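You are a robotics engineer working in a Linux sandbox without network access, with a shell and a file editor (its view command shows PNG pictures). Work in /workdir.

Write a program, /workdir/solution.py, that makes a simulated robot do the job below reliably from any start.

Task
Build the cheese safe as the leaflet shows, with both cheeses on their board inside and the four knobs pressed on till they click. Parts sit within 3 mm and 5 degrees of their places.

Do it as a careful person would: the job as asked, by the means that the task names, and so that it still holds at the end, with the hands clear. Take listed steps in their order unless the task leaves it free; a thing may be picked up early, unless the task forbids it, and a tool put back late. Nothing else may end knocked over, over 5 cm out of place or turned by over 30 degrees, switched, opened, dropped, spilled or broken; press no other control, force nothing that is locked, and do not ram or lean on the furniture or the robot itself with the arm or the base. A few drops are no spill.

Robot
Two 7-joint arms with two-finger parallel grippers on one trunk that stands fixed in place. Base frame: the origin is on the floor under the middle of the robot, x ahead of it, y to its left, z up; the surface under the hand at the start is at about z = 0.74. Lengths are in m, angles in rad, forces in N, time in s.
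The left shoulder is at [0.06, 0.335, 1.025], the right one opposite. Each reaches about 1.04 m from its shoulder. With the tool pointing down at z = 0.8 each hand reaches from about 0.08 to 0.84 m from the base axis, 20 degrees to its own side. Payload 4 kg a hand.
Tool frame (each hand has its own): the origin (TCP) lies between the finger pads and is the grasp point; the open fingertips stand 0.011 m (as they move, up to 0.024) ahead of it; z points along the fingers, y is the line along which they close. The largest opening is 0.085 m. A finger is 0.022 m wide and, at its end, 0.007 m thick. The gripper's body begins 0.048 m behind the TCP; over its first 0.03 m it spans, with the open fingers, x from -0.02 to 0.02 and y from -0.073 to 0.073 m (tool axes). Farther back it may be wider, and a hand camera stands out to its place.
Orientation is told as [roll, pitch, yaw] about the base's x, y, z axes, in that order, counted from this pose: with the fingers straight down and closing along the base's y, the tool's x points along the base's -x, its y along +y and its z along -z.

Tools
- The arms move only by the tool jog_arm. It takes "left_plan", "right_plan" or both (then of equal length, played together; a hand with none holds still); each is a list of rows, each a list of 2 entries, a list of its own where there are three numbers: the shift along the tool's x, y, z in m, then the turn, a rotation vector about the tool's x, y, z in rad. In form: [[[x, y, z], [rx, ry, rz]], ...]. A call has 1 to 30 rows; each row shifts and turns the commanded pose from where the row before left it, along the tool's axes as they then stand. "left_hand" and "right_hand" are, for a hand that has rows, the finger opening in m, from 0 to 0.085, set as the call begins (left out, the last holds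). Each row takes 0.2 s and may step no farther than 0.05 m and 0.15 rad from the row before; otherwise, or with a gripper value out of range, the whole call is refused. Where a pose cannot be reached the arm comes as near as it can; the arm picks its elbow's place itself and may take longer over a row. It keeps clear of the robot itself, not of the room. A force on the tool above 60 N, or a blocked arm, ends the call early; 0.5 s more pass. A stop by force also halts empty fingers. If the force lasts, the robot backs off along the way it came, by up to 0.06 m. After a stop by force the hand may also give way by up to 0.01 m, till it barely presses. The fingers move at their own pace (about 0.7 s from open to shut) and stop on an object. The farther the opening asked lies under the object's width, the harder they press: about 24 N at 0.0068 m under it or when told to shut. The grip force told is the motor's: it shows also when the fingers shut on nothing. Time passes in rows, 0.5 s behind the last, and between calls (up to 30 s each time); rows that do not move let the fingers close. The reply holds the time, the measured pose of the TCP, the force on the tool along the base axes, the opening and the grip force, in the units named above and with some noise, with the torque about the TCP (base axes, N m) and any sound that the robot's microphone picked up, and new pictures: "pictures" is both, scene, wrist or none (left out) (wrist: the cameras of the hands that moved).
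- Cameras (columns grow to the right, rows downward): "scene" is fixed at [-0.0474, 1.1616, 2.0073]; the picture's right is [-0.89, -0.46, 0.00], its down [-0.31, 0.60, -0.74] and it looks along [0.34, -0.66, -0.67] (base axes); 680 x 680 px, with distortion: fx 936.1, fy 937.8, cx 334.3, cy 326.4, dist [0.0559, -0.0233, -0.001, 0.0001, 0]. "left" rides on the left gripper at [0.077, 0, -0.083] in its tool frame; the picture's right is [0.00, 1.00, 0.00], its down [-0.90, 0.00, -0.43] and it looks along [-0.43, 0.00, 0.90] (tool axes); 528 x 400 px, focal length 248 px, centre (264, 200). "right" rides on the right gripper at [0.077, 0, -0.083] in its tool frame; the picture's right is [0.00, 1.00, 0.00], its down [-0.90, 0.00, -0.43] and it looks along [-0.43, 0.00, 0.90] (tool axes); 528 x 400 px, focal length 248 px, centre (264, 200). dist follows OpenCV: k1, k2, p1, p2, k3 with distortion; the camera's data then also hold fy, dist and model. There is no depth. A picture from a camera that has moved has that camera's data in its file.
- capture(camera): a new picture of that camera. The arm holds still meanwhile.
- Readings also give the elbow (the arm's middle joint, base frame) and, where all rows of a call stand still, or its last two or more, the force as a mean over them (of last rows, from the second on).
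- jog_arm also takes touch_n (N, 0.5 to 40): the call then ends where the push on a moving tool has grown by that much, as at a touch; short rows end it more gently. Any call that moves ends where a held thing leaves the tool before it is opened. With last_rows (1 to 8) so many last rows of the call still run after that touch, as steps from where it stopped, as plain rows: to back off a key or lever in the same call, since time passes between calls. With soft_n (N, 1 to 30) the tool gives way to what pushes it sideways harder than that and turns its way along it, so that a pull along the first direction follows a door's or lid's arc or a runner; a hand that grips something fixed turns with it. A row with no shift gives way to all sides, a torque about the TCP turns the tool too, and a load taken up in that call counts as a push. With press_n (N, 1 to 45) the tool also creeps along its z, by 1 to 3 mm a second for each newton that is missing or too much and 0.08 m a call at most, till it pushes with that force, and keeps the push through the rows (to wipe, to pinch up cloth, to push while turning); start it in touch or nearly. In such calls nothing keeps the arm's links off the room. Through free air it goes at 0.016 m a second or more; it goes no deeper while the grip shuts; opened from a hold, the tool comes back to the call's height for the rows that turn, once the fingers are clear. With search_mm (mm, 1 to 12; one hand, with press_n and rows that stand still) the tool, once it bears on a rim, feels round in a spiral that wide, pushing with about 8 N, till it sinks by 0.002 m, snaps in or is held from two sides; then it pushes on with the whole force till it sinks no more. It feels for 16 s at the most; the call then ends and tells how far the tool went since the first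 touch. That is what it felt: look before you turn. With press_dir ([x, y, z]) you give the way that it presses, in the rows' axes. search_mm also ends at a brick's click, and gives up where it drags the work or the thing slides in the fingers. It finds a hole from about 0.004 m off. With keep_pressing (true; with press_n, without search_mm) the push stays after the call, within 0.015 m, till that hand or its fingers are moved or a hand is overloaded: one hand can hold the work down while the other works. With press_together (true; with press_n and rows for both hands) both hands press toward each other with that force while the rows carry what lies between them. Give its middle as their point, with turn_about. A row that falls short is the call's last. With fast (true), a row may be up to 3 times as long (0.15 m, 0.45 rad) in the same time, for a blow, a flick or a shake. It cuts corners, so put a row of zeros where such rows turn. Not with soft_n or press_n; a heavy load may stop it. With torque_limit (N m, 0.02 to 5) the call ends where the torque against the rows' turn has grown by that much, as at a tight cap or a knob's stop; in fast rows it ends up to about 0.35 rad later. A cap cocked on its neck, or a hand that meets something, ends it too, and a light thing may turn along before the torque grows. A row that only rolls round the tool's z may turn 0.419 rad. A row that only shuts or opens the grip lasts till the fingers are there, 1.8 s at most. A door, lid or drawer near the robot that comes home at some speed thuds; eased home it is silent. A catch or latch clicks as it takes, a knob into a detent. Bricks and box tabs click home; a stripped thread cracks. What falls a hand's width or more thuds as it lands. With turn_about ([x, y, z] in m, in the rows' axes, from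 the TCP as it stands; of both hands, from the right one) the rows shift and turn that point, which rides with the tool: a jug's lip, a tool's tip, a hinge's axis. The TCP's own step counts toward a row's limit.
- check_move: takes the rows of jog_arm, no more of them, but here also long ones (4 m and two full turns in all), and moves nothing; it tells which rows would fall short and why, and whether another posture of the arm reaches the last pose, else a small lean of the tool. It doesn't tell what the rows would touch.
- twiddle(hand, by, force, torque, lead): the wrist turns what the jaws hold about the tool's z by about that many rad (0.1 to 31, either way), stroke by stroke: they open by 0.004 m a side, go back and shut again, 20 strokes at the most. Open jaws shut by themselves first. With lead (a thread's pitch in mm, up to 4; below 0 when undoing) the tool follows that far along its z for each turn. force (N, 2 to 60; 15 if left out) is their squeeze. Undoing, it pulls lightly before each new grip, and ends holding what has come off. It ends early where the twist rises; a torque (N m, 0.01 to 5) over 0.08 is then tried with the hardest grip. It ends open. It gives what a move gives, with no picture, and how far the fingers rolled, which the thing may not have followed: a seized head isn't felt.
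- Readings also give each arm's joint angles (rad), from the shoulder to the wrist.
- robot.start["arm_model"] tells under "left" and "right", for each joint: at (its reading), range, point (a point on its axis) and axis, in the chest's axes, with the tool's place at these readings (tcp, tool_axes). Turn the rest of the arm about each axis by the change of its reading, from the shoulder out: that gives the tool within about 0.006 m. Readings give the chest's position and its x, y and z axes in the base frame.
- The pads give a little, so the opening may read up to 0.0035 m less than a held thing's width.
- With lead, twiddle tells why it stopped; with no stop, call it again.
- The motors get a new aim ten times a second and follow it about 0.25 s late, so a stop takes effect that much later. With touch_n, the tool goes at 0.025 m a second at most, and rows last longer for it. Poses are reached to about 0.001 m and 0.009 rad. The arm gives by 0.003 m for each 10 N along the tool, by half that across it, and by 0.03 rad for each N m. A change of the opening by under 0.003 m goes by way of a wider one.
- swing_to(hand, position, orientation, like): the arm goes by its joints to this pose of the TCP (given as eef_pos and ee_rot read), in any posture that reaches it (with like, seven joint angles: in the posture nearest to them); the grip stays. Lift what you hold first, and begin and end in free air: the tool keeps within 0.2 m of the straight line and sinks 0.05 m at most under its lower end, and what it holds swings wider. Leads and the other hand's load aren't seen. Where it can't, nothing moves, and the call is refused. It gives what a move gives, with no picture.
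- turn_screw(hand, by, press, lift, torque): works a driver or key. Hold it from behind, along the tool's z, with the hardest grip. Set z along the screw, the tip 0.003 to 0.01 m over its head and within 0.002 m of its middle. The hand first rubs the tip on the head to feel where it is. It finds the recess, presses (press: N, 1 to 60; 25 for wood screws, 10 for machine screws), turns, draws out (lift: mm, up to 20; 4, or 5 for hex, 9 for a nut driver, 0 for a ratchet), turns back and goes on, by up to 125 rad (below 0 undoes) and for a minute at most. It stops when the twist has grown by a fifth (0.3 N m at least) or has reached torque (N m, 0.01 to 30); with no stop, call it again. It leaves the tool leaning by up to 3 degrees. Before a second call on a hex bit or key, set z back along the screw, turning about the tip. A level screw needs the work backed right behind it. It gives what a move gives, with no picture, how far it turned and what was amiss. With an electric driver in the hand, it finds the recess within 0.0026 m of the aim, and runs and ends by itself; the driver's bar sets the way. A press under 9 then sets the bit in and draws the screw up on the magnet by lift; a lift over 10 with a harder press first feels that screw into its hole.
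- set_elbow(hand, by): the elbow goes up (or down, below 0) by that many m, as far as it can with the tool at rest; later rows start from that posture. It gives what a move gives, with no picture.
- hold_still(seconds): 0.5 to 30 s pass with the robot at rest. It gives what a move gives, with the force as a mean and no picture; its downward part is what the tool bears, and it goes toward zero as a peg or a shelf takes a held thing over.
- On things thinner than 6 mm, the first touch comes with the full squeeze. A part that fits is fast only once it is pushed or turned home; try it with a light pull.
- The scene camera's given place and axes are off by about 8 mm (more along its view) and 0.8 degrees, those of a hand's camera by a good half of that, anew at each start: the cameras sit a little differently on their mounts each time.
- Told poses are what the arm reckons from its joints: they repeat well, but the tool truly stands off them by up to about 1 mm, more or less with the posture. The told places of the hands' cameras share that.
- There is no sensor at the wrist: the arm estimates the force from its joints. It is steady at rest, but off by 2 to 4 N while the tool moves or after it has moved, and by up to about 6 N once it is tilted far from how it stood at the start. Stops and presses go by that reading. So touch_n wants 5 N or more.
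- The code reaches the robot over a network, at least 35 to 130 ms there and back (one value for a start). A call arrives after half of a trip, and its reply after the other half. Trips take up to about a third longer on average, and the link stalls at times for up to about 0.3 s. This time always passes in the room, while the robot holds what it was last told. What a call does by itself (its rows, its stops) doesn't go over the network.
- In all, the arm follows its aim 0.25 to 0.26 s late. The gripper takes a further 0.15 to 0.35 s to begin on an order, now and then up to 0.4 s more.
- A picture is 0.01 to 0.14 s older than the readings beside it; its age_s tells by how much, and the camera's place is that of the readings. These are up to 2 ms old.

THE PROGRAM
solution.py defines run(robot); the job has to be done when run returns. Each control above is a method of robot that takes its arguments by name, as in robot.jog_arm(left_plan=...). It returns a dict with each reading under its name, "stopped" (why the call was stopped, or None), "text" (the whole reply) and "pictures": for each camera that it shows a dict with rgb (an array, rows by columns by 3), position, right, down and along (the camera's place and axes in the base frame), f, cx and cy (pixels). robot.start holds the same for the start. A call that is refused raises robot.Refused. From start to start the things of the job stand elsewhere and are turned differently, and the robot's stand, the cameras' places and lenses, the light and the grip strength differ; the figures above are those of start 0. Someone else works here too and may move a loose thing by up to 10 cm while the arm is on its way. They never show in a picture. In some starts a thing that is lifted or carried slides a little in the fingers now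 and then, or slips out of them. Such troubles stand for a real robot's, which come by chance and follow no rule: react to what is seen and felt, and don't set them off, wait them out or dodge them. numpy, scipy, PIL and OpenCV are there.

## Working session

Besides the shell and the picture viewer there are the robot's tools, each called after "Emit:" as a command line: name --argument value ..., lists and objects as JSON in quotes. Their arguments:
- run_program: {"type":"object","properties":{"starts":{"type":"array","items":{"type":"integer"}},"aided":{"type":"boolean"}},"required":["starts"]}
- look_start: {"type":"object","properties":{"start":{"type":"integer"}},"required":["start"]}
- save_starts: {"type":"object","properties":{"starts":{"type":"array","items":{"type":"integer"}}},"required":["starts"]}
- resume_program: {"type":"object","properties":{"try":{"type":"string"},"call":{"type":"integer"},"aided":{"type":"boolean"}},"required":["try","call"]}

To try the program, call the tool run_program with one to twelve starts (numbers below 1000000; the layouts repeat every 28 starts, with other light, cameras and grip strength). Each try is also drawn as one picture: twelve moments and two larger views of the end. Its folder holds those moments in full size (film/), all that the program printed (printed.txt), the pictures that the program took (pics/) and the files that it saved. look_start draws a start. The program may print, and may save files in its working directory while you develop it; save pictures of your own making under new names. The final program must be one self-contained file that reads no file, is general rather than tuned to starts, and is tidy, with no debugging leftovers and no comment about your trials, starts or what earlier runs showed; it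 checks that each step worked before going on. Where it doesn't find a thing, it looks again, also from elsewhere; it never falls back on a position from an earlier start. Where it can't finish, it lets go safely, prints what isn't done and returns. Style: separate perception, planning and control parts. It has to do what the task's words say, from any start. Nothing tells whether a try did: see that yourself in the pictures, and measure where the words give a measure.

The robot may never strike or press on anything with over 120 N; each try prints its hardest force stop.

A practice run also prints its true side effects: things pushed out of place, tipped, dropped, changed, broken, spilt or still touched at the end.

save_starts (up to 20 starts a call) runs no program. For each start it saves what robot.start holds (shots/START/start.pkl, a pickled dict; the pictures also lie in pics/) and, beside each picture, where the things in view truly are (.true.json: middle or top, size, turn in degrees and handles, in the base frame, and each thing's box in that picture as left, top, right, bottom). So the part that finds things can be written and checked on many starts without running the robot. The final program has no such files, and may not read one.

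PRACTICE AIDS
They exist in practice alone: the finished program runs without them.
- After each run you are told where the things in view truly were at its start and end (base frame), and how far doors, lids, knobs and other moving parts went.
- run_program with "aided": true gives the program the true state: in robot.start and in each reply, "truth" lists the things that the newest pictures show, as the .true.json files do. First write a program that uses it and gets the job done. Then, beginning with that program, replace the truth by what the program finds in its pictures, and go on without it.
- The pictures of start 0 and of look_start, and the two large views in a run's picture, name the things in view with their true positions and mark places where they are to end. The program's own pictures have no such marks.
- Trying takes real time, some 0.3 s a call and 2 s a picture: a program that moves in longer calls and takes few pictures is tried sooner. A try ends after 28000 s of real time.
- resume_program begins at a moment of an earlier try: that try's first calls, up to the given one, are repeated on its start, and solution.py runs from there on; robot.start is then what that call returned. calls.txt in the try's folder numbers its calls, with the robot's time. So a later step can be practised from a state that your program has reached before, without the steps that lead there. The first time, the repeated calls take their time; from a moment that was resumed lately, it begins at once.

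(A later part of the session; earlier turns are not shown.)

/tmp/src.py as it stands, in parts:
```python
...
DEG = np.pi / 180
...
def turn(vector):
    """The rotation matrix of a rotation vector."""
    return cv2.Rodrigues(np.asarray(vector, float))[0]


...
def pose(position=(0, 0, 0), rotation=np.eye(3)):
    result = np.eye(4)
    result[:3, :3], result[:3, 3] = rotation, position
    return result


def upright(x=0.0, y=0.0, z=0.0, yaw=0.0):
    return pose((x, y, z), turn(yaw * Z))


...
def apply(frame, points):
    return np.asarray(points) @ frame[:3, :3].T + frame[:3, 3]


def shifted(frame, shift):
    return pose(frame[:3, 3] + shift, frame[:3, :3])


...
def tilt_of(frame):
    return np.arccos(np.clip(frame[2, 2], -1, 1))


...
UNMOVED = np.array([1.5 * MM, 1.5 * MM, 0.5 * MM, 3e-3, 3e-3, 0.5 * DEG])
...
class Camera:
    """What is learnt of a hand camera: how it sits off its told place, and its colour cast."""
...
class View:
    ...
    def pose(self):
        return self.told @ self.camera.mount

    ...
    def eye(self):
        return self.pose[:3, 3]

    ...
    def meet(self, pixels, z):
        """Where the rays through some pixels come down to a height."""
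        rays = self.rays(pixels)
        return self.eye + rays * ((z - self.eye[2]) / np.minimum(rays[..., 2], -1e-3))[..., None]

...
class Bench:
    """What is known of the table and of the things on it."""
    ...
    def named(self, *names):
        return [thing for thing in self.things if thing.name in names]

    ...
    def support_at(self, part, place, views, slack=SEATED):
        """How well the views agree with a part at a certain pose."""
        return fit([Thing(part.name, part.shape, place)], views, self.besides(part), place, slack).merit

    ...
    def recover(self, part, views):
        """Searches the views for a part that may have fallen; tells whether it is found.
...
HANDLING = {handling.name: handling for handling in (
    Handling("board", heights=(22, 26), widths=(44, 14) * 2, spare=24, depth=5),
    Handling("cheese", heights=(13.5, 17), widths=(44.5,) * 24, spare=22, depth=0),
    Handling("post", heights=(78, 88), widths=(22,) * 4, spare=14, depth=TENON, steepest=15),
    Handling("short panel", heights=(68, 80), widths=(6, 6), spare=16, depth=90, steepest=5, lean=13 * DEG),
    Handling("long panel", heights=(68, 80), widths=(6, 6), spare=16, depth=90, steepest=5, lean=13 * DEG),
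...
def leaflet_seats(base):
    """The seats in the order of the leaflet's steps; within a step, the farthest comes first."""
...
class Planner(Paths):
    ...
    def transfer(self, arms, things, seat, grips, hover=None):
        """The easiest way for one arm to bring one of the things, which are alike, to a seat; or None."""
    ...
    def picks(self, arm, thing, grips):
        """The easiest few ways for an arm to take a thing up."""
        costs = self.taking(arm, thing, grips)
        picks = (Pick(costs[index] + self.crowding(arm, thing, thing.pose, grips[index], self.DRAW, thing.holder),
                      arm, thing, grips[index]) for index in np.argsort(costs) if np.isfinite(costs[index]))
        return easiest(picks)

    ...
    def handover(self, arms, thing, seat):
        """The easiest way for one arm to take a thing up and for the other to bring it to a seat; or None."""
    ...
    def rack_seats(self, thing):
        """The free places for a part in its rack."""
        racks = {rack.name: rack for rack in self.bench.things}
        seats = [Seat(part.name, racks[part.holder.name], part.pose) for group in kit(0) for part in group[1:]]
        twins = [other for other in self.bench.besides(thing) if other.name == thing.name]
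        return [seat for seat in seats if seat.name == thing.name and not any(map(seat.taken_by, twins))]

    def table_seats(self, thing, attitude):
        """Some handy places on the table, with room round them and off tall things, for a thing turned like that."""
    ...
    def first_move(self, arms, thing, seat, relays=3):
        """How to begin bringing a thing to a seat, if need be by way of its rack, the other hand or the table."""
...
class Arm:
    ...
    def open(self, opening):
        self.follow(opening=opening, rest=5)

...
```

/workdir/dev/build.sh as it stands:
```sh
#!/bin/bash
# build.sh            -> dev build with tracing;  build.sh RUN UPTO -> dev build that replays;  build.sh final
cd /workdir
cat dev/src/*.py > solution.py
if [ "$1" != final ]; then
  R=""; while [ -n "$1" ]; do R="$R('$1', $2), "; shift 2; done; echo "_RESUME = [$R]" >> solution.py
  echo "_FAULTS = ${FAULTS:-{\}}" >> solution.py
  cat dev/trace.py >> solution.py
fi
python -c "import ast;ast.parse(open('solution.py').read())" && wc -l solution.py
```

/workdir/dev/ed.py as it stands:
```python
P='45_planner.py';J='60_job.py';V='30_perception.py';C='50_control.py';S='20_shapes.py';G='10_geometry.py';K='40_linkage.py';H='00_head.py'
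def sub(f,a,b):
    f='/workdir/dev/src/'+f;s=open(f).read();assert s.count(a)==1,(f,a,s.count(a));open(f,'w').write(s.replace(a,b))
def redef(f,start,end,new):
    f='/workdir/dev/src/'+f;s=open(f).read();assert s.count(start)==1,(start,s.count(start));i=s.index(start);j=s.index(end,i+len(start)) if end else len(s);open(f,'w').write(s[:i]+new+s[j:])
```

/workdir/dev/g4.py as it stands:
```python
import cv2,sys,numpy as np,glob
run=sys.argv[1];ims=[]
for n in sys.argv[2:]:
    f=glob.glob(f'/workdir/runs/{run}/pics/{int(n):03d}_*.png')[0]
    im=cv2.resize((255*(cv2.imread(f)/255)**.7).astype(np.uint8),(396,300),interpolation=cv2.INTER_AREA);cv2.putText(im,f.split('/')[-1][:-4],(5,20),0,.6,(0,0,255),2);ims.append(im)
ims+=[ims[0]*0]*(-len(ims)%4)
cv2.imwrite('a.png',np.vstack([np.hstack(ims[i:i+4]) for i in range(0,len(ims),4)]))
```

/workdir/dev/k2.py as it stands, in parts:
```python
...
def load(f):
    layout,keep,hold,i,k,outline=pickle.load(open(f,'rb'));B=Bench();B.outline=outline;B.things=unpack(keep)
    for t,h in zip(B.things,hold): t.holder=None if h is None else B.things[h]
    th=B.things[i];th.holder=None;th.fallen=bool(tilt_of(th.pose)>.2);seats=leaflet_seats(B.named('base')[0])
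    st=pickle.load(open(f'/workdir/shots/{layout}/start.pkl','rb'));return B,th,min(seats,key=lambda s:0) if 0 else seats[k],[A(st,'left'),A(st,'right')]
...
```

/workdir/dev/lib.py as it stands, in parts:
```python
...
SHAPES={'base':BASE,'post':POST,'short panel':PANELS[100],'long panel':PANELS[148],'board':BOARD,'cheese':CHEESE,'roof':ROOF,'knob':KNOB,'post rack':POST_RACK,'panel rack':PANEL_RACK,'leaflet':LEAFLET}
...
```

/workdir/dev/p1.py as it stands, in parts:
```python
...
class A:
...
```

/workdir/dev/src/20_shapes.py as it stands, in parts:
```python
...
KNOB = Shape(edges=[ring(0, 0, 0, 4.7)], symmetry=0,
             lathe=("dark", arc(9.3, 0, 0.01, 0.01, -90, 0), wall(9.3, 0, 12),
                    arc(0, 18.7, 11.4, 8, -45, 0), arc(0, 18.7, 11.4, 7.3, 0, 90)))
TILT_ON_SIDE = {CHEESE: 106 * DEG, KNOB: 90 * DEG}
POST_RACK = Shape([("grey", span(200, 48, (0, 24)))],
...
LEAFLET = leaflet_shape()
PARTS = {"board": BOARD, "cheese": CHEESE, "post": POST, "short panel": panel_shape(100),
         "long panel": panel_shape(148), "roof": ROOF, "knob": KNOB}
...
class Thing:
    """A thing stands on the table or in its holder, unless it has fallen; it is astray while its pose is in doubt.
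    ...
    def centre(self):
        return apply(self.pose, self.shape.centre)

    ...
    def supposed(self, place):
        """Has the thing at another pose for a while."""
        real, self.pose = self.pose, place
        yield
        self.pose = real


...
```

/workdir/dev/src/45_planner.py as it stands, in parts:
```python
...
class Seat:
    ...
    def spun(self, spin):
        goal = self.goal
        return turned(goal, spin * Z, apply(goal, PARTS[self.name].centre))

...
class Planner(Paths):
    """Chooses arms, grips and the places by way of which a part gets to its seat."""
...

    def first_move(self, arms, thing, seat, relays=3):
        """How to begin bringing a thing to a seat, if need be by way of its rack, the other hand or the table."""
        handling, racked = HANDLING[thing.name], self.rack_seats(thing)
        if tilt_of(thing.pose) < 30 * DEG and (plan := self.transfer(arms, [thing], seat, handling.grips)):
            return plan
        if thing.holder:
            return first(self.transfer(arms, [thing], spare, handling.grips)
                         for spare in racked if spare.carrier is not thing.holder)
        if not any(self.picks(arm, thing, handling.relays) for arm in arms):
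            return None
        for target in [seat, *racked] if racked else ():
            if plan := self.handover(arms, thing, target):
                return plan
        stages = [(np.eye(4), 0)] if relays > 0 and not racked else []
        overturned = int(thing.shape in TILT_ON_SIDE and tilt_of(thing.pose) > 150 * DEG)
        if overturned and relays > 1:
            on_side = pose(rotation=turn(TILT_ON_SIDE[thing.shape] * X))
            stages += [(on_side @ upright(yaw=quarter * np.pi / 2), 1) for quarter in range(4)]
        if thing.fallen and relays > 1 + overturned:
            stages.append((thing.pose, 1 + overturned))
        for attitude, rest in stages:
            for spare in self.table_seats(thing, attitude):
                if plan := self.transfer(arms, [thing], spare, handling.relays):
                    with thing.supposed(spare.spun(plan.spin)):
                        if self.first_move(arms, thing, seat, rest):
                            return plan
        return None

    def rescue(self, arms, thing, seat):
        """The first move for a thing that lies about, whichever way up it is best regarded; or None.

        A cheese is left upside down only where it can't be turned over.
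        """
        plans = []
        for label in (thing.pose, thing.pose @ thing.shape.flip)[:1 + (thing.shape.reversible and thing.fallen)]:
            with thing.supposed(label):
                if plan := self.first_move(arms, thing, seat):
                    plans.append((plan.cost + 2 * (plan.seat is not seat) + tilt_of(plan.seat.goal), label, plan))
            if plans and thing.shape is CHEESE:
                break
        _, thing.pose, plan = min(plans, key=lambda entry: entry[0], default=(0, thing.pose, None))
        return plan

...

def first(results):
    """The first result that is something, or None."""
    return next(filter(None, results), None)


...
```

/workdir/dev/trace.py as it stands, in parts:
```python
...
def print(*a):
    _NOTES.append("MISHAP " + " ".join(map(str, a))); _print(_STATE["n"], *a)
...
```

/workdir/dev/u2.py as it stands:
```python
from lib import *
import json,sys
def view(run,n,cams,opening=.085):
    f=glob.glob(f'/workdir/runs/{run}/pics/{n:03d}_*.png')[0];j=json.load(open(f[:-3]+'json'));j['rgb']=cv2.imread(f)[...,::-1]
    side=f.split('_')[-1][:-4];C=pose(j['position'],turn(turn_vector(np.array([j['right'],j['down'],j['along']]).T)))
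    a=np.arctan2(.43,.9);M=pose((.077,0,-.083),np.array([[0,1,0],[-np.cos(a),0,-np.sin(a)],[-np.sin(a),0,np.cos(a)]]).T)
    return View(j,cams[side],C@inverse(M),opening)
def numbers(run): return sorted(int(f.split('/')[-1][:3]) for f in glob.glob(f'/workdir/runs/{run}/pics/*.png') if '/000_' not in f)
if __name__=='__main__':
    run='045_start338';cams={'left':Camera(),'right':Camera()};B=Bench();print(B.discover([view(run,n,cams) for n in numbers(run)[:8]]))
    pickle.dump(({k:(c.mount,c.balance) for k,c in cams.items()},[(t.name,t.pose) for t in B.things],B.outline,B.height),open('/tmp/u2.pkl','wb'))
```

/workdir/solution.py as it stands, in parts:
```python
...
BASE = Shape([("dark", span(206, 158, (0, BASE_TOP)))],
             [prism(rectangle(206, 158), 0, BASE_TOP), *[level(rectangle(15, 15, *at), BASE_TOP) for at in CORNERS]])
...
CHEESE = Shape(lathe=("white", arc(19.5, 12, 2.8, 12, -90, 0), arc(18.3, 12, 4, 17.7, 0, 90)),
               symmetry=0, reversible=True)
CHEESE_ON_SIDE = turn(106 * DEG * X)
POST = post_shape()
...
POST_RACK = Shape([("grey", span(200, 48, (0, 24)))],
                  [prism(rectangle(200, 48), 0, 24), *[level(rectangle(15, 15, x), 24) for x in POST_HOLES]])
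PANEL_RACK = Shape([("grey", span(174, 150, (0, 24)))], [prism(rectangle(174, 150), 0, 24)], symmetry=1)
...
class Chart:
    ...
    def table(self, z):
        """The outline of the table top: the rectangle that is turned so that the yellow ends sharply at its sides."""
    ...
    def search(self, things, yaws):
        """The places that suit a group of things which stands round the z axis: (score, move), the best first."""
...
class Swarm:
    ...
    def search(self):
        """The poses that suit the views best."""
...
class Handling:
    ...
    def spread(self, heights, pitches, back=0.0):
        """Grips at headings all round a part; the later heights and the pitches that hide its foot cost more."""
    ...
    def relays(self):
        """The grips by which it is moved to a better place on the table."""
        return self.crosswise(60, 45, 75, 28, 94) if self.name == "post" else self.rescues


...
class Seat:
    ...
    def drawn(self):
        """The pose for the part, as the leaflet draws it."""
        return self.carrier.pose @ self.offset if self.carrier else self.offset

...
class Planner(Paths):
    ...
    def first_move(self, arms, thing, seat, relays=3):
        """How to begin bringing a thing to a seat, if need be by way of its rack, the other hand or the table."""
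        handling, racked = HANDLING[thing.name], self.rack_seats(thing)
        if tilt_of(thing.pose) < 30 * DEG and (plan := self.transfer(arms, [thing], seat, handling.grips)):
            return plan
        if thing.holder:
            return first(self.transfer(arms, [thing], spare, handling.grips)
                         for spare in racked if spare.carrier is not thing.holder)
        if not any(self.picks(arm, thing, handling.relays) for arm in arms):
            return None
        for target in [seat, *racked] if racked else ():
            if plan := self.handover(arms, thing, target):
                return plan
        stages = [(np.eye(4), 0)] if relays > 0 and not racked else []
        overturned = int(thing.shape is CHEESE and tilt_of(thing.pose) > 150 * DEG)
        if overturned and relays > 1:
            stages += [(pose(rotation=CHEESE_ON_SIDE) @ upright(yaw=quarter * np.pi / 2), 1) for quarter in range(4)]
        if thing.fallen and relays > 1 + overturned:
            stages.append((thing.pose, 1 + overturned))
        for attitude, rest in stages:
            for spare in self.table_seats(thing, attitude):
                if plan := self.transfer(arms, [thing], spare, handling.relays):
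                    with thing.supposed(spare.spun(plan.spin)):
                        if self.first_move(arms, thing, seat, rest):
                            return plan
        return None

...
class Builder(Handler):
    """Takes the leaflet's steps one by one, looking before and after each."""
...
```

```bash
cd /workdir/dev; cat > u3.py <<'E'
from u2 import *
cs,ts,outline,h=pickle.load(open('/tmp/u2.pkl','rb'));cams={}
for k,(m,b) in cs.items(): cams[k]=Camera();cams[k].mount,cams[k].balance=m,b
B=Bench();B.outline,B.height=outline,h;run='045_start338'
B.things=[Thing(n,SHAPES.get(n,LEAFLET),p) for n,p in ts if n in('base','post rack','panel rack','leaflet')]
base=B.named('base')[0]
for seat in leaflet_seats(base):
    if seat.name!='knob': B.things.append(Thing(seat.name,PARTS[seat.name],seat.drawn,base))
def spot(vs,px=(264,200)): return vs[0].meet(np.array(px,float),h+.013)
for ns,close in (((381,383,387,390),(394,396)),((442,444,448,451),(455,)),((472,476,479,483),(485,487)),((509,511,515,505),(520,522)),((564,567,571,560),(573,575)),((615,619,621,625),(629,631))):
    vs=[view(run,n,cams) for n in ns];k=Thing('knob',KNOB,upright(*spot(vs)[:2],h));B.things.append(k);k.astray=True
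    r=B.recover(k,vs);print(ns,r,k.centre.round(3),f'tilt {tilt_of(k.pose)/DEG:.0f}',k.fallen)
    up=upright(*k.centre[:2],h)
    for name,w in [('far',vs)]+[(n,[view(run,n,cams,.045)]) for n in close]:
        print('   ',name,[round(B.support_at(k,p,w,UNMOVED),2) for p in (up,up@KNOB.flip)],flush=True)
    B.things.remove(k)
E
OMP_NUM_THREADS=1 timeout 200 python u3.py; cat u1.txt
```

```text
(381, 383, 387, 390) True [0.624 0.008 0.753] tilt 152 True
    far [np.float64(0.55), np.float64(0.5)]
    394 [np.float64(0.47), np.float64(0.49)]
    396 [np.float64(0.34), np.float64(0.33)]
(442, 444, 448, 451) True [0.489 0.22  0.753] tilt 152 True
    far [np.float64(0.51), np.float64(0.56)]
    455 [np.float64(0.42), np.float64(0.4)]
(472, 476, 479, 483) True [0.565 0.21  0.753] tilt 152 True
    far [np.float64(0.48), np.float64(0.46)]
    485 [np.float64(0.52), np.float64(0.43)]
    487 [np.float64(0.33), np.float64(0.34)]
(509, 511, 515, 505) True [0.554 0.164 0.753] tilt 152 True
    far [np.float64(0.48), np.float64(0.52)]
    520 [np.float64(0.41), np.float64(0.4)]
    522 [np.float64(0.36), np.float64(0.36)]
(564, 567, 571, 560) True [0.548 0.112 0.753] tilt 152 True
    far [np.float64(0.5), np.float64(0.48)]
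    573 [np.float64(0.48), np.float64(0.37)]
    575 [np.float64(0.45), np.float64(0.42)]
(615, 619, 621, 625) True [ 0.542 -0.072  0.753] tilt 152 True
    far [np.float64(0.44), np.float64(0.47)]
    629 [np.float64(0.46), np.float64(0.42)]
    631 [np.float64(0.41), np.float64(0.28)]
```

```bash
cd /workdir/dev; sed -i 's/tilt_of(thing.pose) > 150 \* DEG/tilt_of(thing.pose) > 125 * DEG/' src/45_planner.py; cat > u4.py <<'E'
from u2 import *
from p1 import A
cs,ts,outline,h=pickle.load(open('/tmp/u2.pkl','rb'))
B=Bench();B.outline,B.height=outline,h
B.things=[Thing(n,SHAPES.get(n,LEAFLET),p) for n,p in ts if n in('base','post rack','panel rack','leaflet')]
base=B.named('base')[0];seats=leaflet_seats(base)
for seat in seats[:-1]:
    seat.part=Thing(seat.name,PARTS[seat.name],seat.drawn,base);B.things.append(seat.part)
st=pickle.load(open(f'/workdir/shots/2/start.pkl','rb'));arms=[A(st,'left'),A(st,'right')];P=Planner(B)
TILT_ON_SIDE[KNOB]=float(sys.argv[1])*DEG;rng=np.random.default_rng(1)
def lay(k,at,tilt,yaw):
    Q=pose((*at,0),turn(yaw*Z)@turn(tilt*DEG*X))@pose(-KNOB.centre);k.pose=shifted(Q,(h-apply(Q,KNOB.skin)[:,2].min())*Z);k.fallen=True
k=Thing('knob',KNOB,np.eye(4));B.things.append(k)
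for at in [(.624,.008),(.489,.22),(.565,.21),(.7,.1),(.6,.3),(.45,-.35),(.75,.25),(.66,.15)]:
    tilt=rng.choice([152,152,180]);lay(k,at,tilt,rng.uniform(0,6.3));out=[];t0=time.time()
    for step in range(5):
        plan=P.rescue(arms,k,seats[-1])
        if not plan: out.append('NONE');break
        tl=lambda T:np.degrees(np.arccos(-T[2,2]))
        out.append(f'{plan.arm.side[0]} pick{tl(k.pose@plan.grip.tool):.0f} set{tl(plan.seat.spun(plan.spin)@plan.grip.tool):.0f} >t{tilt_of(plan.seat.goal)/DEG:.0f} c{plan.cost:.1f}')
        if plan.seat is seats[-1]: break
        k.pose=plan.seat.spun(plan.spin);k.fallen=tilt_of(k.pose)>.2
        if 60*DEG<tilt_of(k.pose)<120*DEG: lay(k,k.centre[:2],83,np.arctan2(k.pose[1,2],k.pose[0,2])+np.pi/2)
    print(at,tilt,out,f'{time.time()-t0:.0f}s',flush=True)
E
export OMP_NUM_THREADS=1; (timeout 100 python u4.py 90 > u1.txt 2>&1 &) ; timeout 100 python u4.py 100; cat u1.txt
```

```text
(0.624, 0.008) 152 ['l pick15 set15 >t152 c4.4', 'l pick32 set30 >t90 c3.8', 'l pick18 set65 >t0 c1.9', 'r pick0 set0 >t0 c0.1'] 81s
```

```bash
cd /workdir/dev; cat > e1.py <<'E'
from ed import *
sub(S,'KNOB: 90 * DEG}','KNOB: 86 * DEG}')
sub(P,'''        stages = [(np.eye(4), 0)] if relays > 0 and not racked else []
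        overturned = int(thing.shape in TILT_ON_SIDE and tilt_of(thing.pose) > 125 * DEG)
''','''        overturned = int(thing.shape in TILT_ON_SIDE and tilt_of(thing.pose) > 125 * DEG)
        stages = [(np.eye(4), 0)] if relays > 0 and not (racked or overturned) else []
''')
sub(P,'''        """How to begin bringing a thing to a seat, if need be by way of its rack, the other hand or the table."""
''','''        """How to begin bringing a thing to a seat, if need be by way of its rack, the other hand or the table.

        A cheese or a knob that is on its head is first laid on its side.
        """
''')
E
python e1.py; python - <<'E'
n=0
for l in open('/workdir/runs/045_start338/calls.txt'):
    w=l.split(); n+=2 if w[-1]=='swing_to' else 1
    if 376<=n<=397: print(n,l.strip())
print(n)
E
cat > x1.py <<'E'

# ---- dev only: go on from a built safe with one knob astray ----
def _build(self):
    import pickle
    cs, ts, outline, h = pickle.load(open('/workdir/dev/u2.pkl', 'rb')); B = self.bench
    for arm in self.arms: arm.camera.mount, arm.camera.balance = cs[arm.side]
    B.outline, B.height = outline, h
    shapes = {'base': BASE, 'post rack': POST_RACK, 'panel rack': PANEL_RACK, 'leaflet': LEAFLET}
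    B.things = [Thing(n, shapes[n], p) for n, p in ts if n in shapes]
    base = B.named('base')[0]; self.seats = leaflet_seats(base)
    last = min(self.seats[-4:], key=lambda s: np.linalg.norm(s.drawn[:2, 3] - (0.515, -0.195)))
    for seat in self.seats:
        if seat is not last:
            seat.part = Thing(seat.name, PARTS[seat.name], seat.drawn, base); B.things.append(seat.part); seat.done = True; seat.clicked = seat.name == 'knob'
    k = Thing('knob', KNOB, upright(0.62, 0.0, h)); B.things.append(k); last.tries = 1
    self.search(k)
    self.survey = lambda study, f=self.survey: None if study == B.discover else f(study)
    seats = self.seats; globals()['leaflet_seats'] = lambda base: seats
    self.TRIES = 7
    _old_build(self)
_old_build = Builder.build; Builder.build = _build
E
cp /tmp/u2.pkl u2.pkl; cd ..; dev/build.sh; cat dev/x1.py >> solution.py; sed -n 1,62p dev/src/50_control.py; cat dev/kn.py | head -20
```

```text
376 347 1208.8 s jog_arm
377 348 1211.2 s jog_arm
378 349 1213.0 s jog_arm
379 350 1218.2 s jog_arm
380 351 1220.5 s jog_arm
381 352 1222.6 s jog_arm
382 353 1223.9 s jog_arm
383 354 1224.8 s jog_arm
384 355 1226.0 s jog_arm
385 356 1227.2 s jog_arm
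386 357 1228.3 s jog_arm
387 358 1229.5 s jog_arm
389 359 1236.6 s swing_to
390 360 1237.6 s jog_arm
391 361 1240.0 s jog_arm
392 362 1241.0 s jog_arm
393 363 1242.7 s jog_arm
394 364 1243.7 s jog_arm
395 365 1245.0 s jog_arm
396 366 1246.0 s jog_arm
397 367 1247.1 s jog_arm
970
2885 solution.py


# ======================================================================================
# Control
# ======================================================================================

class Arm:
    """One arm: its readings, its camera, and the motions that it makes."""

    DOWN = np.diag([-1.0, 1, -1])

    def __init__(self, robot, side):
        start = robot.start
        self.robot, self.side, self.outward = robot, side, 1 if side == "left" else -1
        self.linkage = Linkage(start["arm_model"][side], pose(start["chest position"], np.array(start["chest axes"]).T))
        self.camera, self.sounds = Camera(), []
        self.read(start)
        self.aim = self.tool

    def read(self, reply):
        own = {name.split("_", 1)[1]: value for name, value in reply.items() if name.startswith(self.side + "_")}
        self.tool = pose(own["eef_pos"], Rotation.from_euler("xyz", own["ee_rot"]).as_matrix() @ self.DOWN)
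        self.angles, self.force = np.array(own["joint angles"]), np.array(own["force"])
        self.opening, self.squeeze = own["width"], own["finger_force"]
        self.stopped = reply.get("stopped")
        self.sounds += re.findall(r"\w+", str(reply.get("heard", "")))
        if picture := (reply.get("pictures") or {}).get(self.side):
            self.view = View(picture, self.camera, self.tool, self.opening)

    def call(self, name, **arguments):
        try:
            self.read(getattr(self.robot, name)(**arguments))
        except self.robot.Refused as refusal:
            raise Mishap(f"the {self.side} arm refused a move: {refusal}") from refusal

    def swing(self, target):
        """Goes by the joints to a pose in free air, elbow up."""
        angles = self.linkage.posture(target)
        if angles is None:
            raise Mishap(f"the {self.side} arm can't reach there")
        self.sweep(target, angles)

    def sweep(self, target, angles, splits=2):
        """Goes to a pose in about that posture; where the way is refused, by way of its middle."""
        try:
            self.call("swing_to", hand=self.side, position=target[:3, 3].tolist(), like=angles.tolist(),
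                      orientation=Rotation.from_matrix(target[:3, :3] @ self.DOWN).as_euler("xyz").tolist())
            self.aim = self.tool if self.stopped else target
        except Mishap:
            if not splits:
                raise
            self.unwind()
            midway = (self.angles + angles) / 2
            halfway = pose((self.tool + target)[:3, 3] / 2, self.linkage.forward(midway)[0][:3, :3])
            self.sweep(halfway, midway, splits - 1)
            self.sweep(target, angles, splits - 1)

    def unwind(self):
        """Turns the joints off the ends of their ranges, from where no swing can start."""
        angles = np.clip(self.angles, self.linkage.low + 0.3, self.linkage.high - 0.3)
        if np.abs(angles - self.angles).max() > 0.15:
            self.follow(self.linkage.forward(angles)[0])
import sys,glob,re
rows=[]
for d in sorted(sum((glob.glob(f'/workdir/runs/{r}_*') for r in sys.argv[1:]),[])):
    try: L=open(d+'/notes.txt').read().split('\nPLAN ')[1:]
    except: continue
    for b in L:
        if not b.startswith('knob') or '\nVIA' in b[:200]: continue
        head=b.split('\n')[0].split()
        holds=re.findall(r'HOLD d\[(.*?)\] r\[(.*?)\]',b)
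        ins=re.findall(r'INSERT knob off \[(.*?)\]',b)
        mis=re.findall(r'MISHAP (.{25})',b)
        pushes=[(int(m.group(1)),'snap' in m.group(2)) for m in re.finditer(r'uch_n=(7|10|14) (.*)',b.split('HOLD')[3] if len(holds)>=3 else '')]
        h=holds[min(2,len(holds)-1)] if holds else ('','')
        rows.append((int(head[3]),f"{d[-3:]} {head[1][0]} p{head[3]:>3} hold {' '.join(h[0].split()):16} r {' '.join(h[1].split()):16} off {' '.join(ins[0].split()) if ins else '':16} {''.join('S' if s else '.' for _,s in pushes[:3])} {mis[:2] or ''}"))
for _,r in sorted(rows): print(r)
```

```bash
cd /workdir; ls runs/044_start329/pics/*.png | xargs -n1 basename | cut -c1-3 | grep -v 000 | tr '\n' ' ' | cut -c1-200; echo; grep -E "^[0-9]+ .*wrist" runs/044_start329/notes.txt | awk '{printf "%s ",$1}' | cut -c1-170; echo;  grep -E "^[0-9]+ (swi|hol)|REFUSED" runs/044_start329/notes.txt | awk '{printf "%s ",$1}'; echo; ls runs/044_start329/pics/*.png | tail -1;  sed -n 322,362p runs/045_start338/calls.txt | tr '\n' ';'; grep -c swing runs/045_start338/calls.txt
```

```text
005 008 011 014 018 021 024 027 030 033 038 039 040 044 049 052 055 057 058 061 064 067 070 072 073 076 079 081 086 087 088 091 094 096 102 103 104 109 111 113 117 118 119 122 125 127 130 131 133 136 

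3 5 7 9 12 14 16 18 20 22 26 27 28 31 35 37 40 41 42 45 47 49 52 53 54 57 59 61 65 66 67 70 72 74 79 80 81 85 87 89 92 93 94 97 99 101 104 105 106 109 111 113 117 119 120

1 2 4 6 8 10 11 13 15 17 33 118 133 135 144 156 158 166 181 183 191 203 205 236 261 267 273 305 
runs/044_start329/pics/347_left.png
322 1075.7 s jog_arm;323 1078.9 s jog_arm;324 1097.8 s jog_arm;325 1103.9 s jog_arm;326 1104.9 s jog_arm;327 1106.9 s jog_arm;328 1111.3 s jog_arm;329 1112.7 s jog_arm;330 1114.9 s jog_arm;331 1118.9 s swing_to;332 1123.9 s jog_arm;333 1131.4 s jog_arm;334 1135.0 s jog_arm;335 1136.7 s jog_arm;336 1138.1 s jog_arm;337 1147.0 s swing_to;338 1152.4 s jog_arm;339 1159.2 s jog_arm;340 1162.8 s jog_arm;341 1164.4 s jog_arm;342 1180.8 s jog_arm;343 1189.6 s swing_to;344 1194.8 s jog_arm;345 1206.1 s jog_arm;346 1207.0 s jog_arm;347 1208.8 s jog_arm;348 1211.2 s jog_arm;349 1213.0 s jog_arm;350 1218.2 s jog_arm;351 1220.5 s jog_arm;352 1222.6 s jog_arm;353 1223.9 s jog_arm;354 1224.8 s jog_arm;355 1226.0 s jog_arm;356 1227.2 s jog_arm;357 1228.3 s jog_arm;358 1229.5 s jog_arm;359 1236.6 s swing_to;360 1237.6 s jog_arm;361 1240.0 s jog_arm;362 1241.0 s jog_arm;120
```

Emit:
resume_program --try "045_start338" --call 341

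```text
start 338: the program ran to its end; ended at 2022 s after 160 calls; force stops 0; side effects: none; picture: runs/046_start338/film.png
truly, at the start (base frame, m): cheese safe base middle [0.612, -0.201, 0.757], turned -149.0 degrees; corner post middle [0.509, 0.12, 0.811], turned -96.0 degrees; corner post middle [0.503, 0.071, 0.811], turned -96.0 degrees; corner post middle [0.498, 0.021, 0.811], turned -96.0 degrees; corner post middle [0.493, -0.029, 0.811], turned -96.0 degrees; short gauze panel middle [0.595, -0.438, 0.792], turned -89.0 degrees; short gauze panel middle [0.635, -0.437, 0.792], turned -89.0 degrees; long gauze panel middle [0.675, -0.437, 0.792], turned -89.0 degrees; long gauze panel middle [0.715, -0.437, 0.792], turned -89.0 degrees; cheese board middle [0.479, -0.502, 0.758], turned -44.0 degrees; small goat cheese middle [0.648, -0.64, 0.755], turned 114.0 degrees; small goat cheese middle [0.455, -0.37, 0.755], turned 135.0 degrees; cheese safe roof middle [0.719, 0.06, 0.761], turned -81.0 degrees; wooden knob middle [0.409, 0.039, 0.753], turned 75.0 degrees; wooden knob middle [0.673, 0.203, 0.753], turned 47.0 degrees; wooden knob middle [0.867, 0.132, 0.753], turned -115.0 degrees
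truly, at the end (base frame, m): cheese safe base middle [0.612, -0.201, 0.757], turned -149.0 degrees; corner post middle [0.652, -0.112, 0.817], turned -148.0 degrees; corner post middle [0.515, -0.195, 0.816], turned -59.0 degrees; corner post middle [0.573, -0.291, 0.817], turned 31.0 degrees; short gauze panel middle [0.68, -0.16, 0.813], turned -59.0 degrees; short gauze panel middle [0.544, -0.242, 0.813], turned -59.0 degrees; long gauze panel middle [0.641, -0.249, 0.813], turned 31.0 degrees; long gauze panel middle [0.583, -0.154, 0.813], turned 31.0 degrees; cheese board middle [0.612, -0.201, 0.787], turned 31.0 degrees; small goat cheese middle [0.642, -0.183, 0.793], turned 161.0 degrees; small goat cheese middle [0.584, -0.219, 0.793], turned 166.0 degrees; cheese safe roof middle [0.613, -0.201, 0.88], turned -149.0 degrees; wooden knob middle [0.652, -0.112, 0.882], turned 6.0 degrees; wooden knob middle [0.565, -0.01, 0.753], turned -93.0 degrees; wooden knob middle [0.573, -0.291, 0.882], turned -60.0 degrees
40 the knob needs a closer look; looking again
65 the knob needs a closer look; looking again
122 no knob can be brought to its place; looking again
134 no knob can be brought to its place; looking again
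146 no knob can be brought to its place; looking again
158 stopping: giving up on a knob
160 not in place: knob
160 calls 160 real 1387 cpu 959
```

```bash
cd /workdir; grep -E "^(PLAN|VIA|FOUND|MISHAP|INSERT|     HOLD)" runs/046_start338/notes.txt | cut -c1-140 | head -60; cd dev; python g4.py 046_start338 $(ls ../runs/046_start338/pics/*.png | xargs -n1 basename | cut -c1-3 | grep -v 000 | sed -n '5,44p' | awk 'NR%2==0')
```

```text
FOUND knob True [0.624 0.009 0.753] tilt 152 fallen True holder None
PLAN knob left pitch 60 cost 3.87h12
VIA None [0.586 0.035 0.765] tilt 2.7
     HOLD d[-0.6  0.9 -0.1] r[39.  4. -1.]
     HOLD d[-0.5  0.9  0.5] r[23.  5. -1.]
     HOLD d[-0.8  0.9  0.1] r[27.  4. -1.]
INSERT knob off [ 0.7 -0.1 -1.2]
PLAN knob left pitch 60 cost 3.87h12
VIA None [0.686 0.055 0.765] tilt 2.6
     HOLD d[-0.5  0.  -0.7] r[-41.   4.   0.]
     HOLD d[-0.7 -0.3 -0.3] r[-60.  -0.   1.]
     HOLD d[-0.8 -0.1 -0.3] r[-79.   6.   1.]
INSERT knob off [ 0.5 -0.1 -0.8]
MISHAP the knob needs a closer look; looking again
FOUND knob True [0.69  0.061 0.753] tilt 152 fallen True holder None
PLAN knob left pitch 60 cost 3.87h12
VIA None [0.588 0.034 0.765] tilt 2.6
     HOLD d[-0.1  0.1 -0.7] r[-26.   1.   0.]
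     HOLD d[-0.8  0.6 -0.2] r[-25.   3.   0.]
     HOLD d[-1.   0.8  0.1] r[-3.  5. -0.]
INSERT knob off [-0.   0.  -1.1]
MISHAP the knob needs a closer look; looking again
FOUND knob True [0.591 0.041 0.753] tilt 152 fallen True holder None
VIA slide post rack [-0.08  0.    0.  ]
VIA poke knob left [-0.042 -0.042  0.   ]
FOUND knob True [ 0.564 -0.011  0.753] tilt 152 fallen True holder None
MISHAP no knob can be brought to its place; looking again
FOUND knob True [ 0.565 -0.011  0.753] tilt 152 fallen True holder None
MISHAP no knob can be brought to its place; looking again
FOUND knob True [ 0.565 -0.011  0.753] tilt 152 fallen True holder None
MISHAP no knob can be brought to its place; looking again
FOUND knob True [ 0.564 -0.011  0.753] tilt 152 fallen True holder None
MISHAP stopping: giving up on a knob
MISHAP not in place: knob
```

View /workdir/dev/a.png

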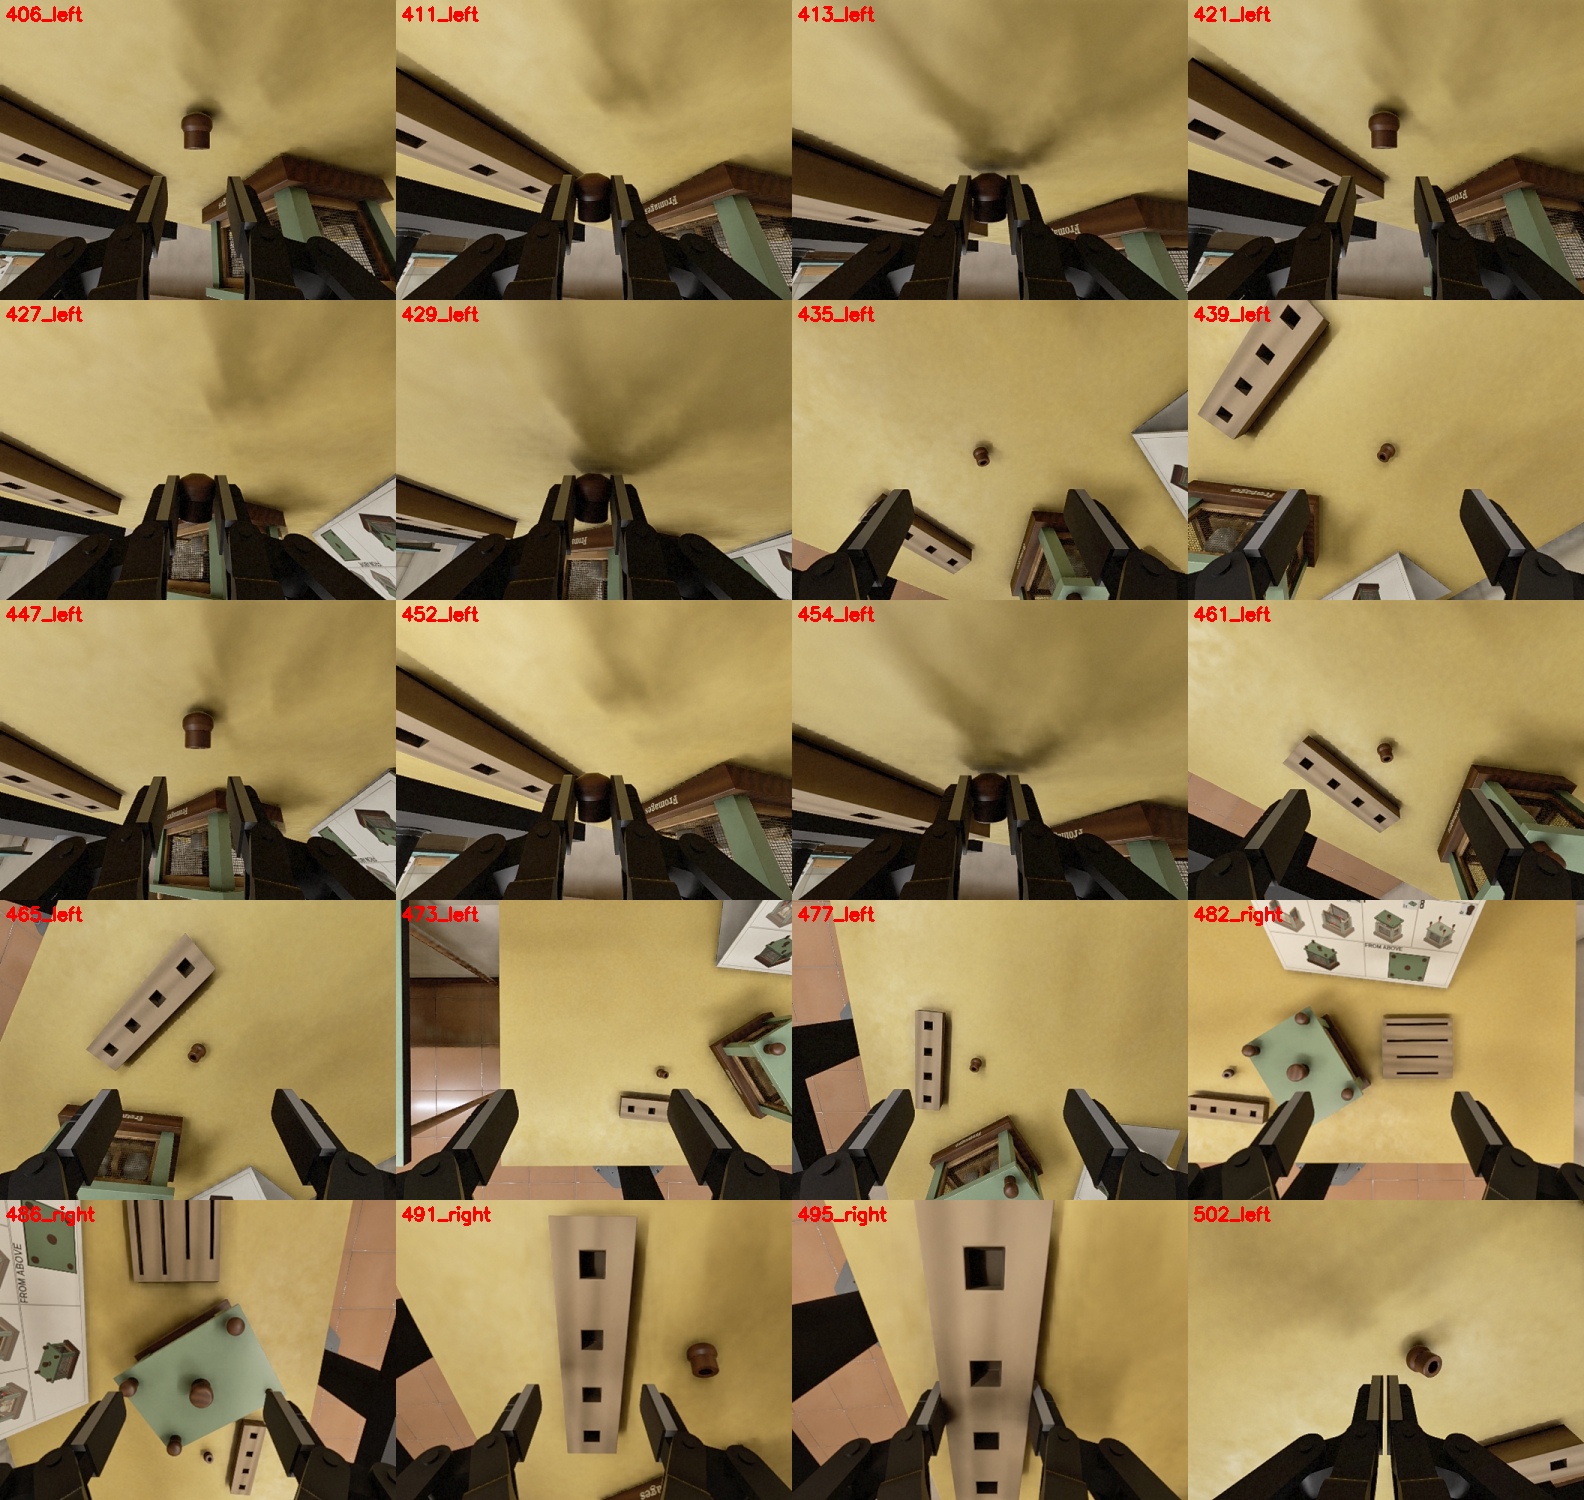

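```bash
cd /workdir/dev; cat > e1.py <<'E'
from ed import *
redef(P,'    def first_move(','    def rescue(','''    def first_move(self, arms, thing, seat, relays=3):
        """How to begin bringing a thing to a seat, if need be by way of its rack, the other hand or the table.

        A cheese or a knob that is on its head is first laid on its side; for a knob that is always worth it.
        """
        handling, racked = HANDLING[thing.name], self.rack_seats(thing)
        if tilt_of(thing.pose) < 30 * DEG and (plan := self.transfer(arms, [thing], seat, handling.grips)):
            return plan
        if thing.holder:
            return first(self.transfer(arms, [thing], spare, handling.grips)
                         for spare in racked if spare.carrier is not thing.holder)
        if not any(self.picks(arm, thing, handling.relays) for arm in arms):
            return None
        for target in [seat, *racked] if racked else ():
            if plan := self.handover(arms, thing, target):
                return plan
        overturned = int(thing.shape in TILT_ON_SIDE and tilt_of(thing.pose) > 125 * DEG)
        stages = [(np.eye(4), 0)] if relays > 0 and not (racked or overturned) else []
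        if overturned and relays > 1:
            stages += [(attitude, None if thing.shape is KNOB else 1) for attitude in on_side(thing)]
        if thing.fallen and relays > 1 + overturned:
            stages.append((thing.pose, 1 + overturned))
        for attitude, rest in stages:
            for spare in self.table_seats(thing, attitude):
                if plan := self.transfer(arms, [thing], spare, handling.relays):
                    with thing.supposed(spare.spun(plan.spin)):
                        if rest is None or self.first_move(arms, thing, seat, rest):
                            return plan
        return None

''')
sub(P,'def first(results):','''def on_side(thing):
    """The attitudes that a thing on its head is easily turned into: on the way it leans, or else to any side."""
    lean, ways = np.arctan2(*thing.pose[2, :2]), 4 if tilt_of(thing.pose) > 165 * DEG else 1
    tipped = pose(rotation=turn(TILT_ON_SIDE[thing.shape] * X))
    return [tipped @ upright(yaw=lean + quarter * np.pi / 2) for quarter in range(ways)]


def first(results):''')
E
python e1.py; python lint.py; awk 'length>120' src/*.py
sed -i 's/turn(yaw\*Z)@turn(tilt\*DEG\*X))/turn(yaw*Z)@turn(tilt*DEG*X)@turn(rng.uniform(0,6.3)*Z))/; s/for step in range(5)/for step in range(1)/; s/rng.choice(\[152,152,180\])/float(sys.argv[2])/' u4.py
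export OMP_NUM_THREADS=1; (timeout 45 python u4.py 86 179 > u1.txt 2>&1 &) ; timeout 45 python u4.py 86 152; cat u1.txt
```

```text
unused ['_']
undefined set()
(0.624, 0.008) 152.0 ['NONE'] 23s
(0.624, 0.008) 179.0 ['NONE'] 35s
```

```bash
cd /workdir/dev; export OMP_NUM_THREADS=1; (timeout 35 python u4.py 102 179 > u1.txt 2>&1 &) ; timeout 35 python u4.py 98 152; cat u1.txt
```

```text
(0.624, 0.008) 152.0 ['l pick32 set22 >t98 c3.7'] 1s
```

```bash
cd /workdir/dev; sed -i 's/^for at in \(\[.*\]\):/for at in \1[int(sys.argv[3])::2]:/' u4.py; export OMP_NUM_THREADS=1; (timeout 45 python u4.py 106 152 1 > u1.txt 2>&1 &) ; timeout 45 python u4.py 106 152 0; cat u1.txt
```

```text
(0.624, 0.008) 152.0 ['l pick32 set14 >t106 c3.6'] 1s
(0.565, 0.21) 152.0 ['NONE'] 43s
(0.6, 0.3) 152.0 ['l pick32 set14 >t106 c3.6'] 0s
(0.75, 0.25) 152.0 ['l pick32 set15 >t106 c3.7'] 0s
(0.489, 0.22) 152.0 ['l pick32 set14 >t106 c3.6'] 0s
(0.7, 0.1) 152.0 ['NONE'] 39s
(0.45, -0.35) 152.0 ['r pick15 set15 >t152 c4.4'] 4s
```

```bash
cd /workdir/dev; cat > e1.py <<'E'
from ed import *
sub(S,'TILT_ON_SIDE = {CHEESE: 106 * DEG, KNOB: 86 * DEG}\n','')
sub(P,'turn(TILT_ON_SIDE[thing.shape] * X)','turn(106 * DEG * X)')
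sub(P,'thing.shape in TILT_ON_SIDE and','thing.shape in (CHEESE, KNOB) and')
sub(P,'''"""The attitudes that a thing on its head is easily turned into: on the way it leans, or else to any side."""''','''"""How a thing on its head may be tipped so as to come to lie: on the way it leans, or else to any side."""''')
sub(P,'''        """The grips by which it is moved to a better place on the table."""
''','''        """The grips by which it is moved to a better place on the table; a knob may be on its head."""
        if self.name == "knob":
            overhand = replace(self, spare=13).spread(self.heights, (-120, -130), 4.5)
            return self.rescues + [replace(grip, cost=grip.cost + 3.5) for grip in overhand]
''')
E
python e1.py; python lint.py; awk 'length>120' src/*.py; sed -i 's/^TILT_ON_SIDE\[KNOB\]=float(sys.argv\[1\])\*DEG;//' u4.py; export OMP_NUM_THREADS=1; (timeout 25 python u4.py 106 152 1 > u1.txt 2>&1 &) ; timeout 25 python u4.py 106 152 0; cat u1.txt; sed -i 's/self.TRIES = 7/self.TRIES = 5/' x1.py; cat >> x1.py <<'E'
def _no(*a): raise RuntimeError('no way (dev stop)')
Builder.clear_way = _no
E
cd ..; dev/build.sh; cat dev/x1.py >> solution.py
```

```text
unused ['_']
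undefined set()
(0.624, 0.008) 152.0 ['l pick32 set14 >t106 c3.6'] 1s
(0.489, 0.22) 152.0 ['l pick32 set14 >t106 c3.6'] 1s
2893 solution.py
```

```bash
cd /workdir/dev; cat > e1.py <<'E'
from ed import *
redef(P,'def on_side(','def first(results)','''def on_side(thing):
    """How a thing on its head may be tipped to lie with level pads: on the way it leans, or else to any side."""
    step = 2 * np.pi / len(HANDLING[thing.name].widths)
    lean, ways = round(np.arctan2(*thing.pose[2, :2]) / step) * step, 4 if tilt_of(thing.pose) > 165 * DEG else 1
    return [pose(rotation=turn(106 * DEG * X)) @ upright(yaw=lean + quarter * np.pi / 2) for quarter in range(ways)]


''')
E
python e1.py; python lint.py; awk 'length>120' src/*.py; export OMP_NUM_THREADS=1; (timeout 25 python u4.py 106 152 1 > u1.txt 2>&1 &) ; timeout 25 python u4.py 106 152 0; cat u1.txt; cd ..; dev/build.sh; cat dev/x1.py >> solution.py
```

```text
unused ['_']
undefined set()
(0.624, 0.008) 152.0 ['l pick32 set14 >t106 c3.6'] 1s
(0.565, 0.21) 152.0 ['r pick22 set24 >t106 c4.1'] 0s
(0.6, 0.3) 152.0 ['l pick32 set14 >t106 c3.7'] 0s
(0.75, 0.25) 152.0 ['l pick12 set34 >t106 c4.6'] 0s
(0.489, 0.22) 152.0 ['l pick32 set14 >t106 c3.6'] 1s
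(0.7, 0.1) 152.0 ['r pick22 set24 >t106 c4.1'] 0s
(0.45, -0.35) 152.0 ['r pick12 set34 >t106 c4.7'] 0s
(0.66, 0.15) 152.0 ['l pick32 set14 >t106 c3.6'] 0s
2893 solution.py
```

```bash
cd /workdir/dev; cat > e1.py <<'E'
from ed import *
sub(P,'''        """The grips by which it is moved to a better place on the table; a knob may be on its head."""
        if self.name == "knob":
            overhand = replace(self, spare=13).spread(self.heights, (-120, -130), 4.5)
            return self.rescues + [replace(grip, cost=grip.cost + 3.5) for grip in overhand]
''','''        """The grips by which it is moved to a better place on the table."""
''')
E
python e1.py; export OMP_NUM_THREADS=1; (timeout 15 python u4.py 106 152 1 > u1.txt 2>&1 &) ; timeout 15 python u4.py 106 152 0; cat u1.txt; cd ..; dev/build.sh; cat dev/x1.py >> solution.py; diff -r dev/src_v13 dev/src
```

```text
(0.624, 0.008) 152.0 ['l pick32 set14 >t106 c3.6'] 1s
(0.565, 0.21) 152.0 ['l pick22 set24 >t106 c4.1'] 0s
(0.6, 0.3) 152.0 ['l pick32 set14 >t106 c3.7'] 0s
(0.75, 0.25) 152.0 ['l pick12 set34 >t106 c4.6'] 0s
(0.489, 0.22) 152.0 ['l pick32 set14 >t106 c3.6'] 0s
(0.7, 0.1) 152.0 ['r pick22 set24 >t106 c4.1'] 0s
(0.45, -0.35) 152.0 ['r pick12 set34 >t106 c4.7'] 0s
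(0.66, 0.15) 152.0 ['l pick32 set14 >t106 c3.6'] 0s
2890 solution.py
diff -r dev/src_v13/20_shapes.py dev/src/20_shapes.py
154d153
< CHEESE_ON_SIDE = turn(106 * DEG * X)
160,161c159,161
< KNOB = Shape(lathe=("dark", arc(9.3, 0, 0.01, 0.01, -90, 0), wall(9.3, 0, 12),
<                     arc(0, 18.7, 11.4, 8, -45, 0), arc(0, 18.7, 11.4, 7.3, 0, 90)), symmetry=0)
---
> KNOB = Shape(edges=[ring(0, 0, 0, 4.7)], symmetry=0,
>              lathe=("dark", arc(9.3, 0, 0.01, 0.01, -90, 0), wall(9.3, 0, 12),
>                     arc(0, 18.7, 11.4, 8, -45, 0), arc(0, 18.7, 11.4, 7.3, 0, 90)))
diff -r dev/src_v13/45_planner.py dev/src/45_planner.py
522c522,525
<         """How to begin bringing a thing to a seat, if need be by way of its rack, the other hand or the table."""
---
>         """How to begin bringing a thing to a seat, if need be by way of its rack, the other hand or the table.
> 
>         A cheese or a knob that is on its head is first laid on its side; for a knob that is always worth it.
>         """
534,535c537,538
<         stages = [(np.eye(4), 0)] if relays > 0 and not racked else []
<         overturned = int(thing.shape is CHEESE and tilt_of(thing.pose) > 150 * DEG)
---
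>         overturned = int(thing.shape in (CHEESE, KNOB) and tilt_of(thing.pose) > 125 * DEG)
>         stages = [(np.eye(4), 0)] if relays > 0 and not (racked or overturned) else []
537c540
<             stages += [(pose(rotation=CHEESE_ON_SIDE) @ upright(yaw=quarter * np.pi / 2), 1) for quarter in range(4)]
---
>             stages += [(attitude, None if thing.shape is KNOB else 1) for attitude in on_side(thing)]
544c547
<                         if self.first_move(arms, thing, seat, rest):
---
>                         if rest is None or self.first_move(arms, thing, seat, rest):
683a687,693
> 
> 
> def on_side(thing):
>     """How a thing on its head may be tipped to lie with level pads: on the way it leans, or else to any side."""
>     step = 2 * np.pi / len(HANDLING[thing.name].widths)
>     lean, ways = round(np.arctan2(*thing.pose[2, :2]) / step) * step, 4 if tilt_of(thing.pose) > 165 * DEG else 1
>     return [pose(rotation=turn(106 * DEG * X)) @ upright(yaw=lean + quarter * np.pi / 2) for quarter in range(ways)]
```

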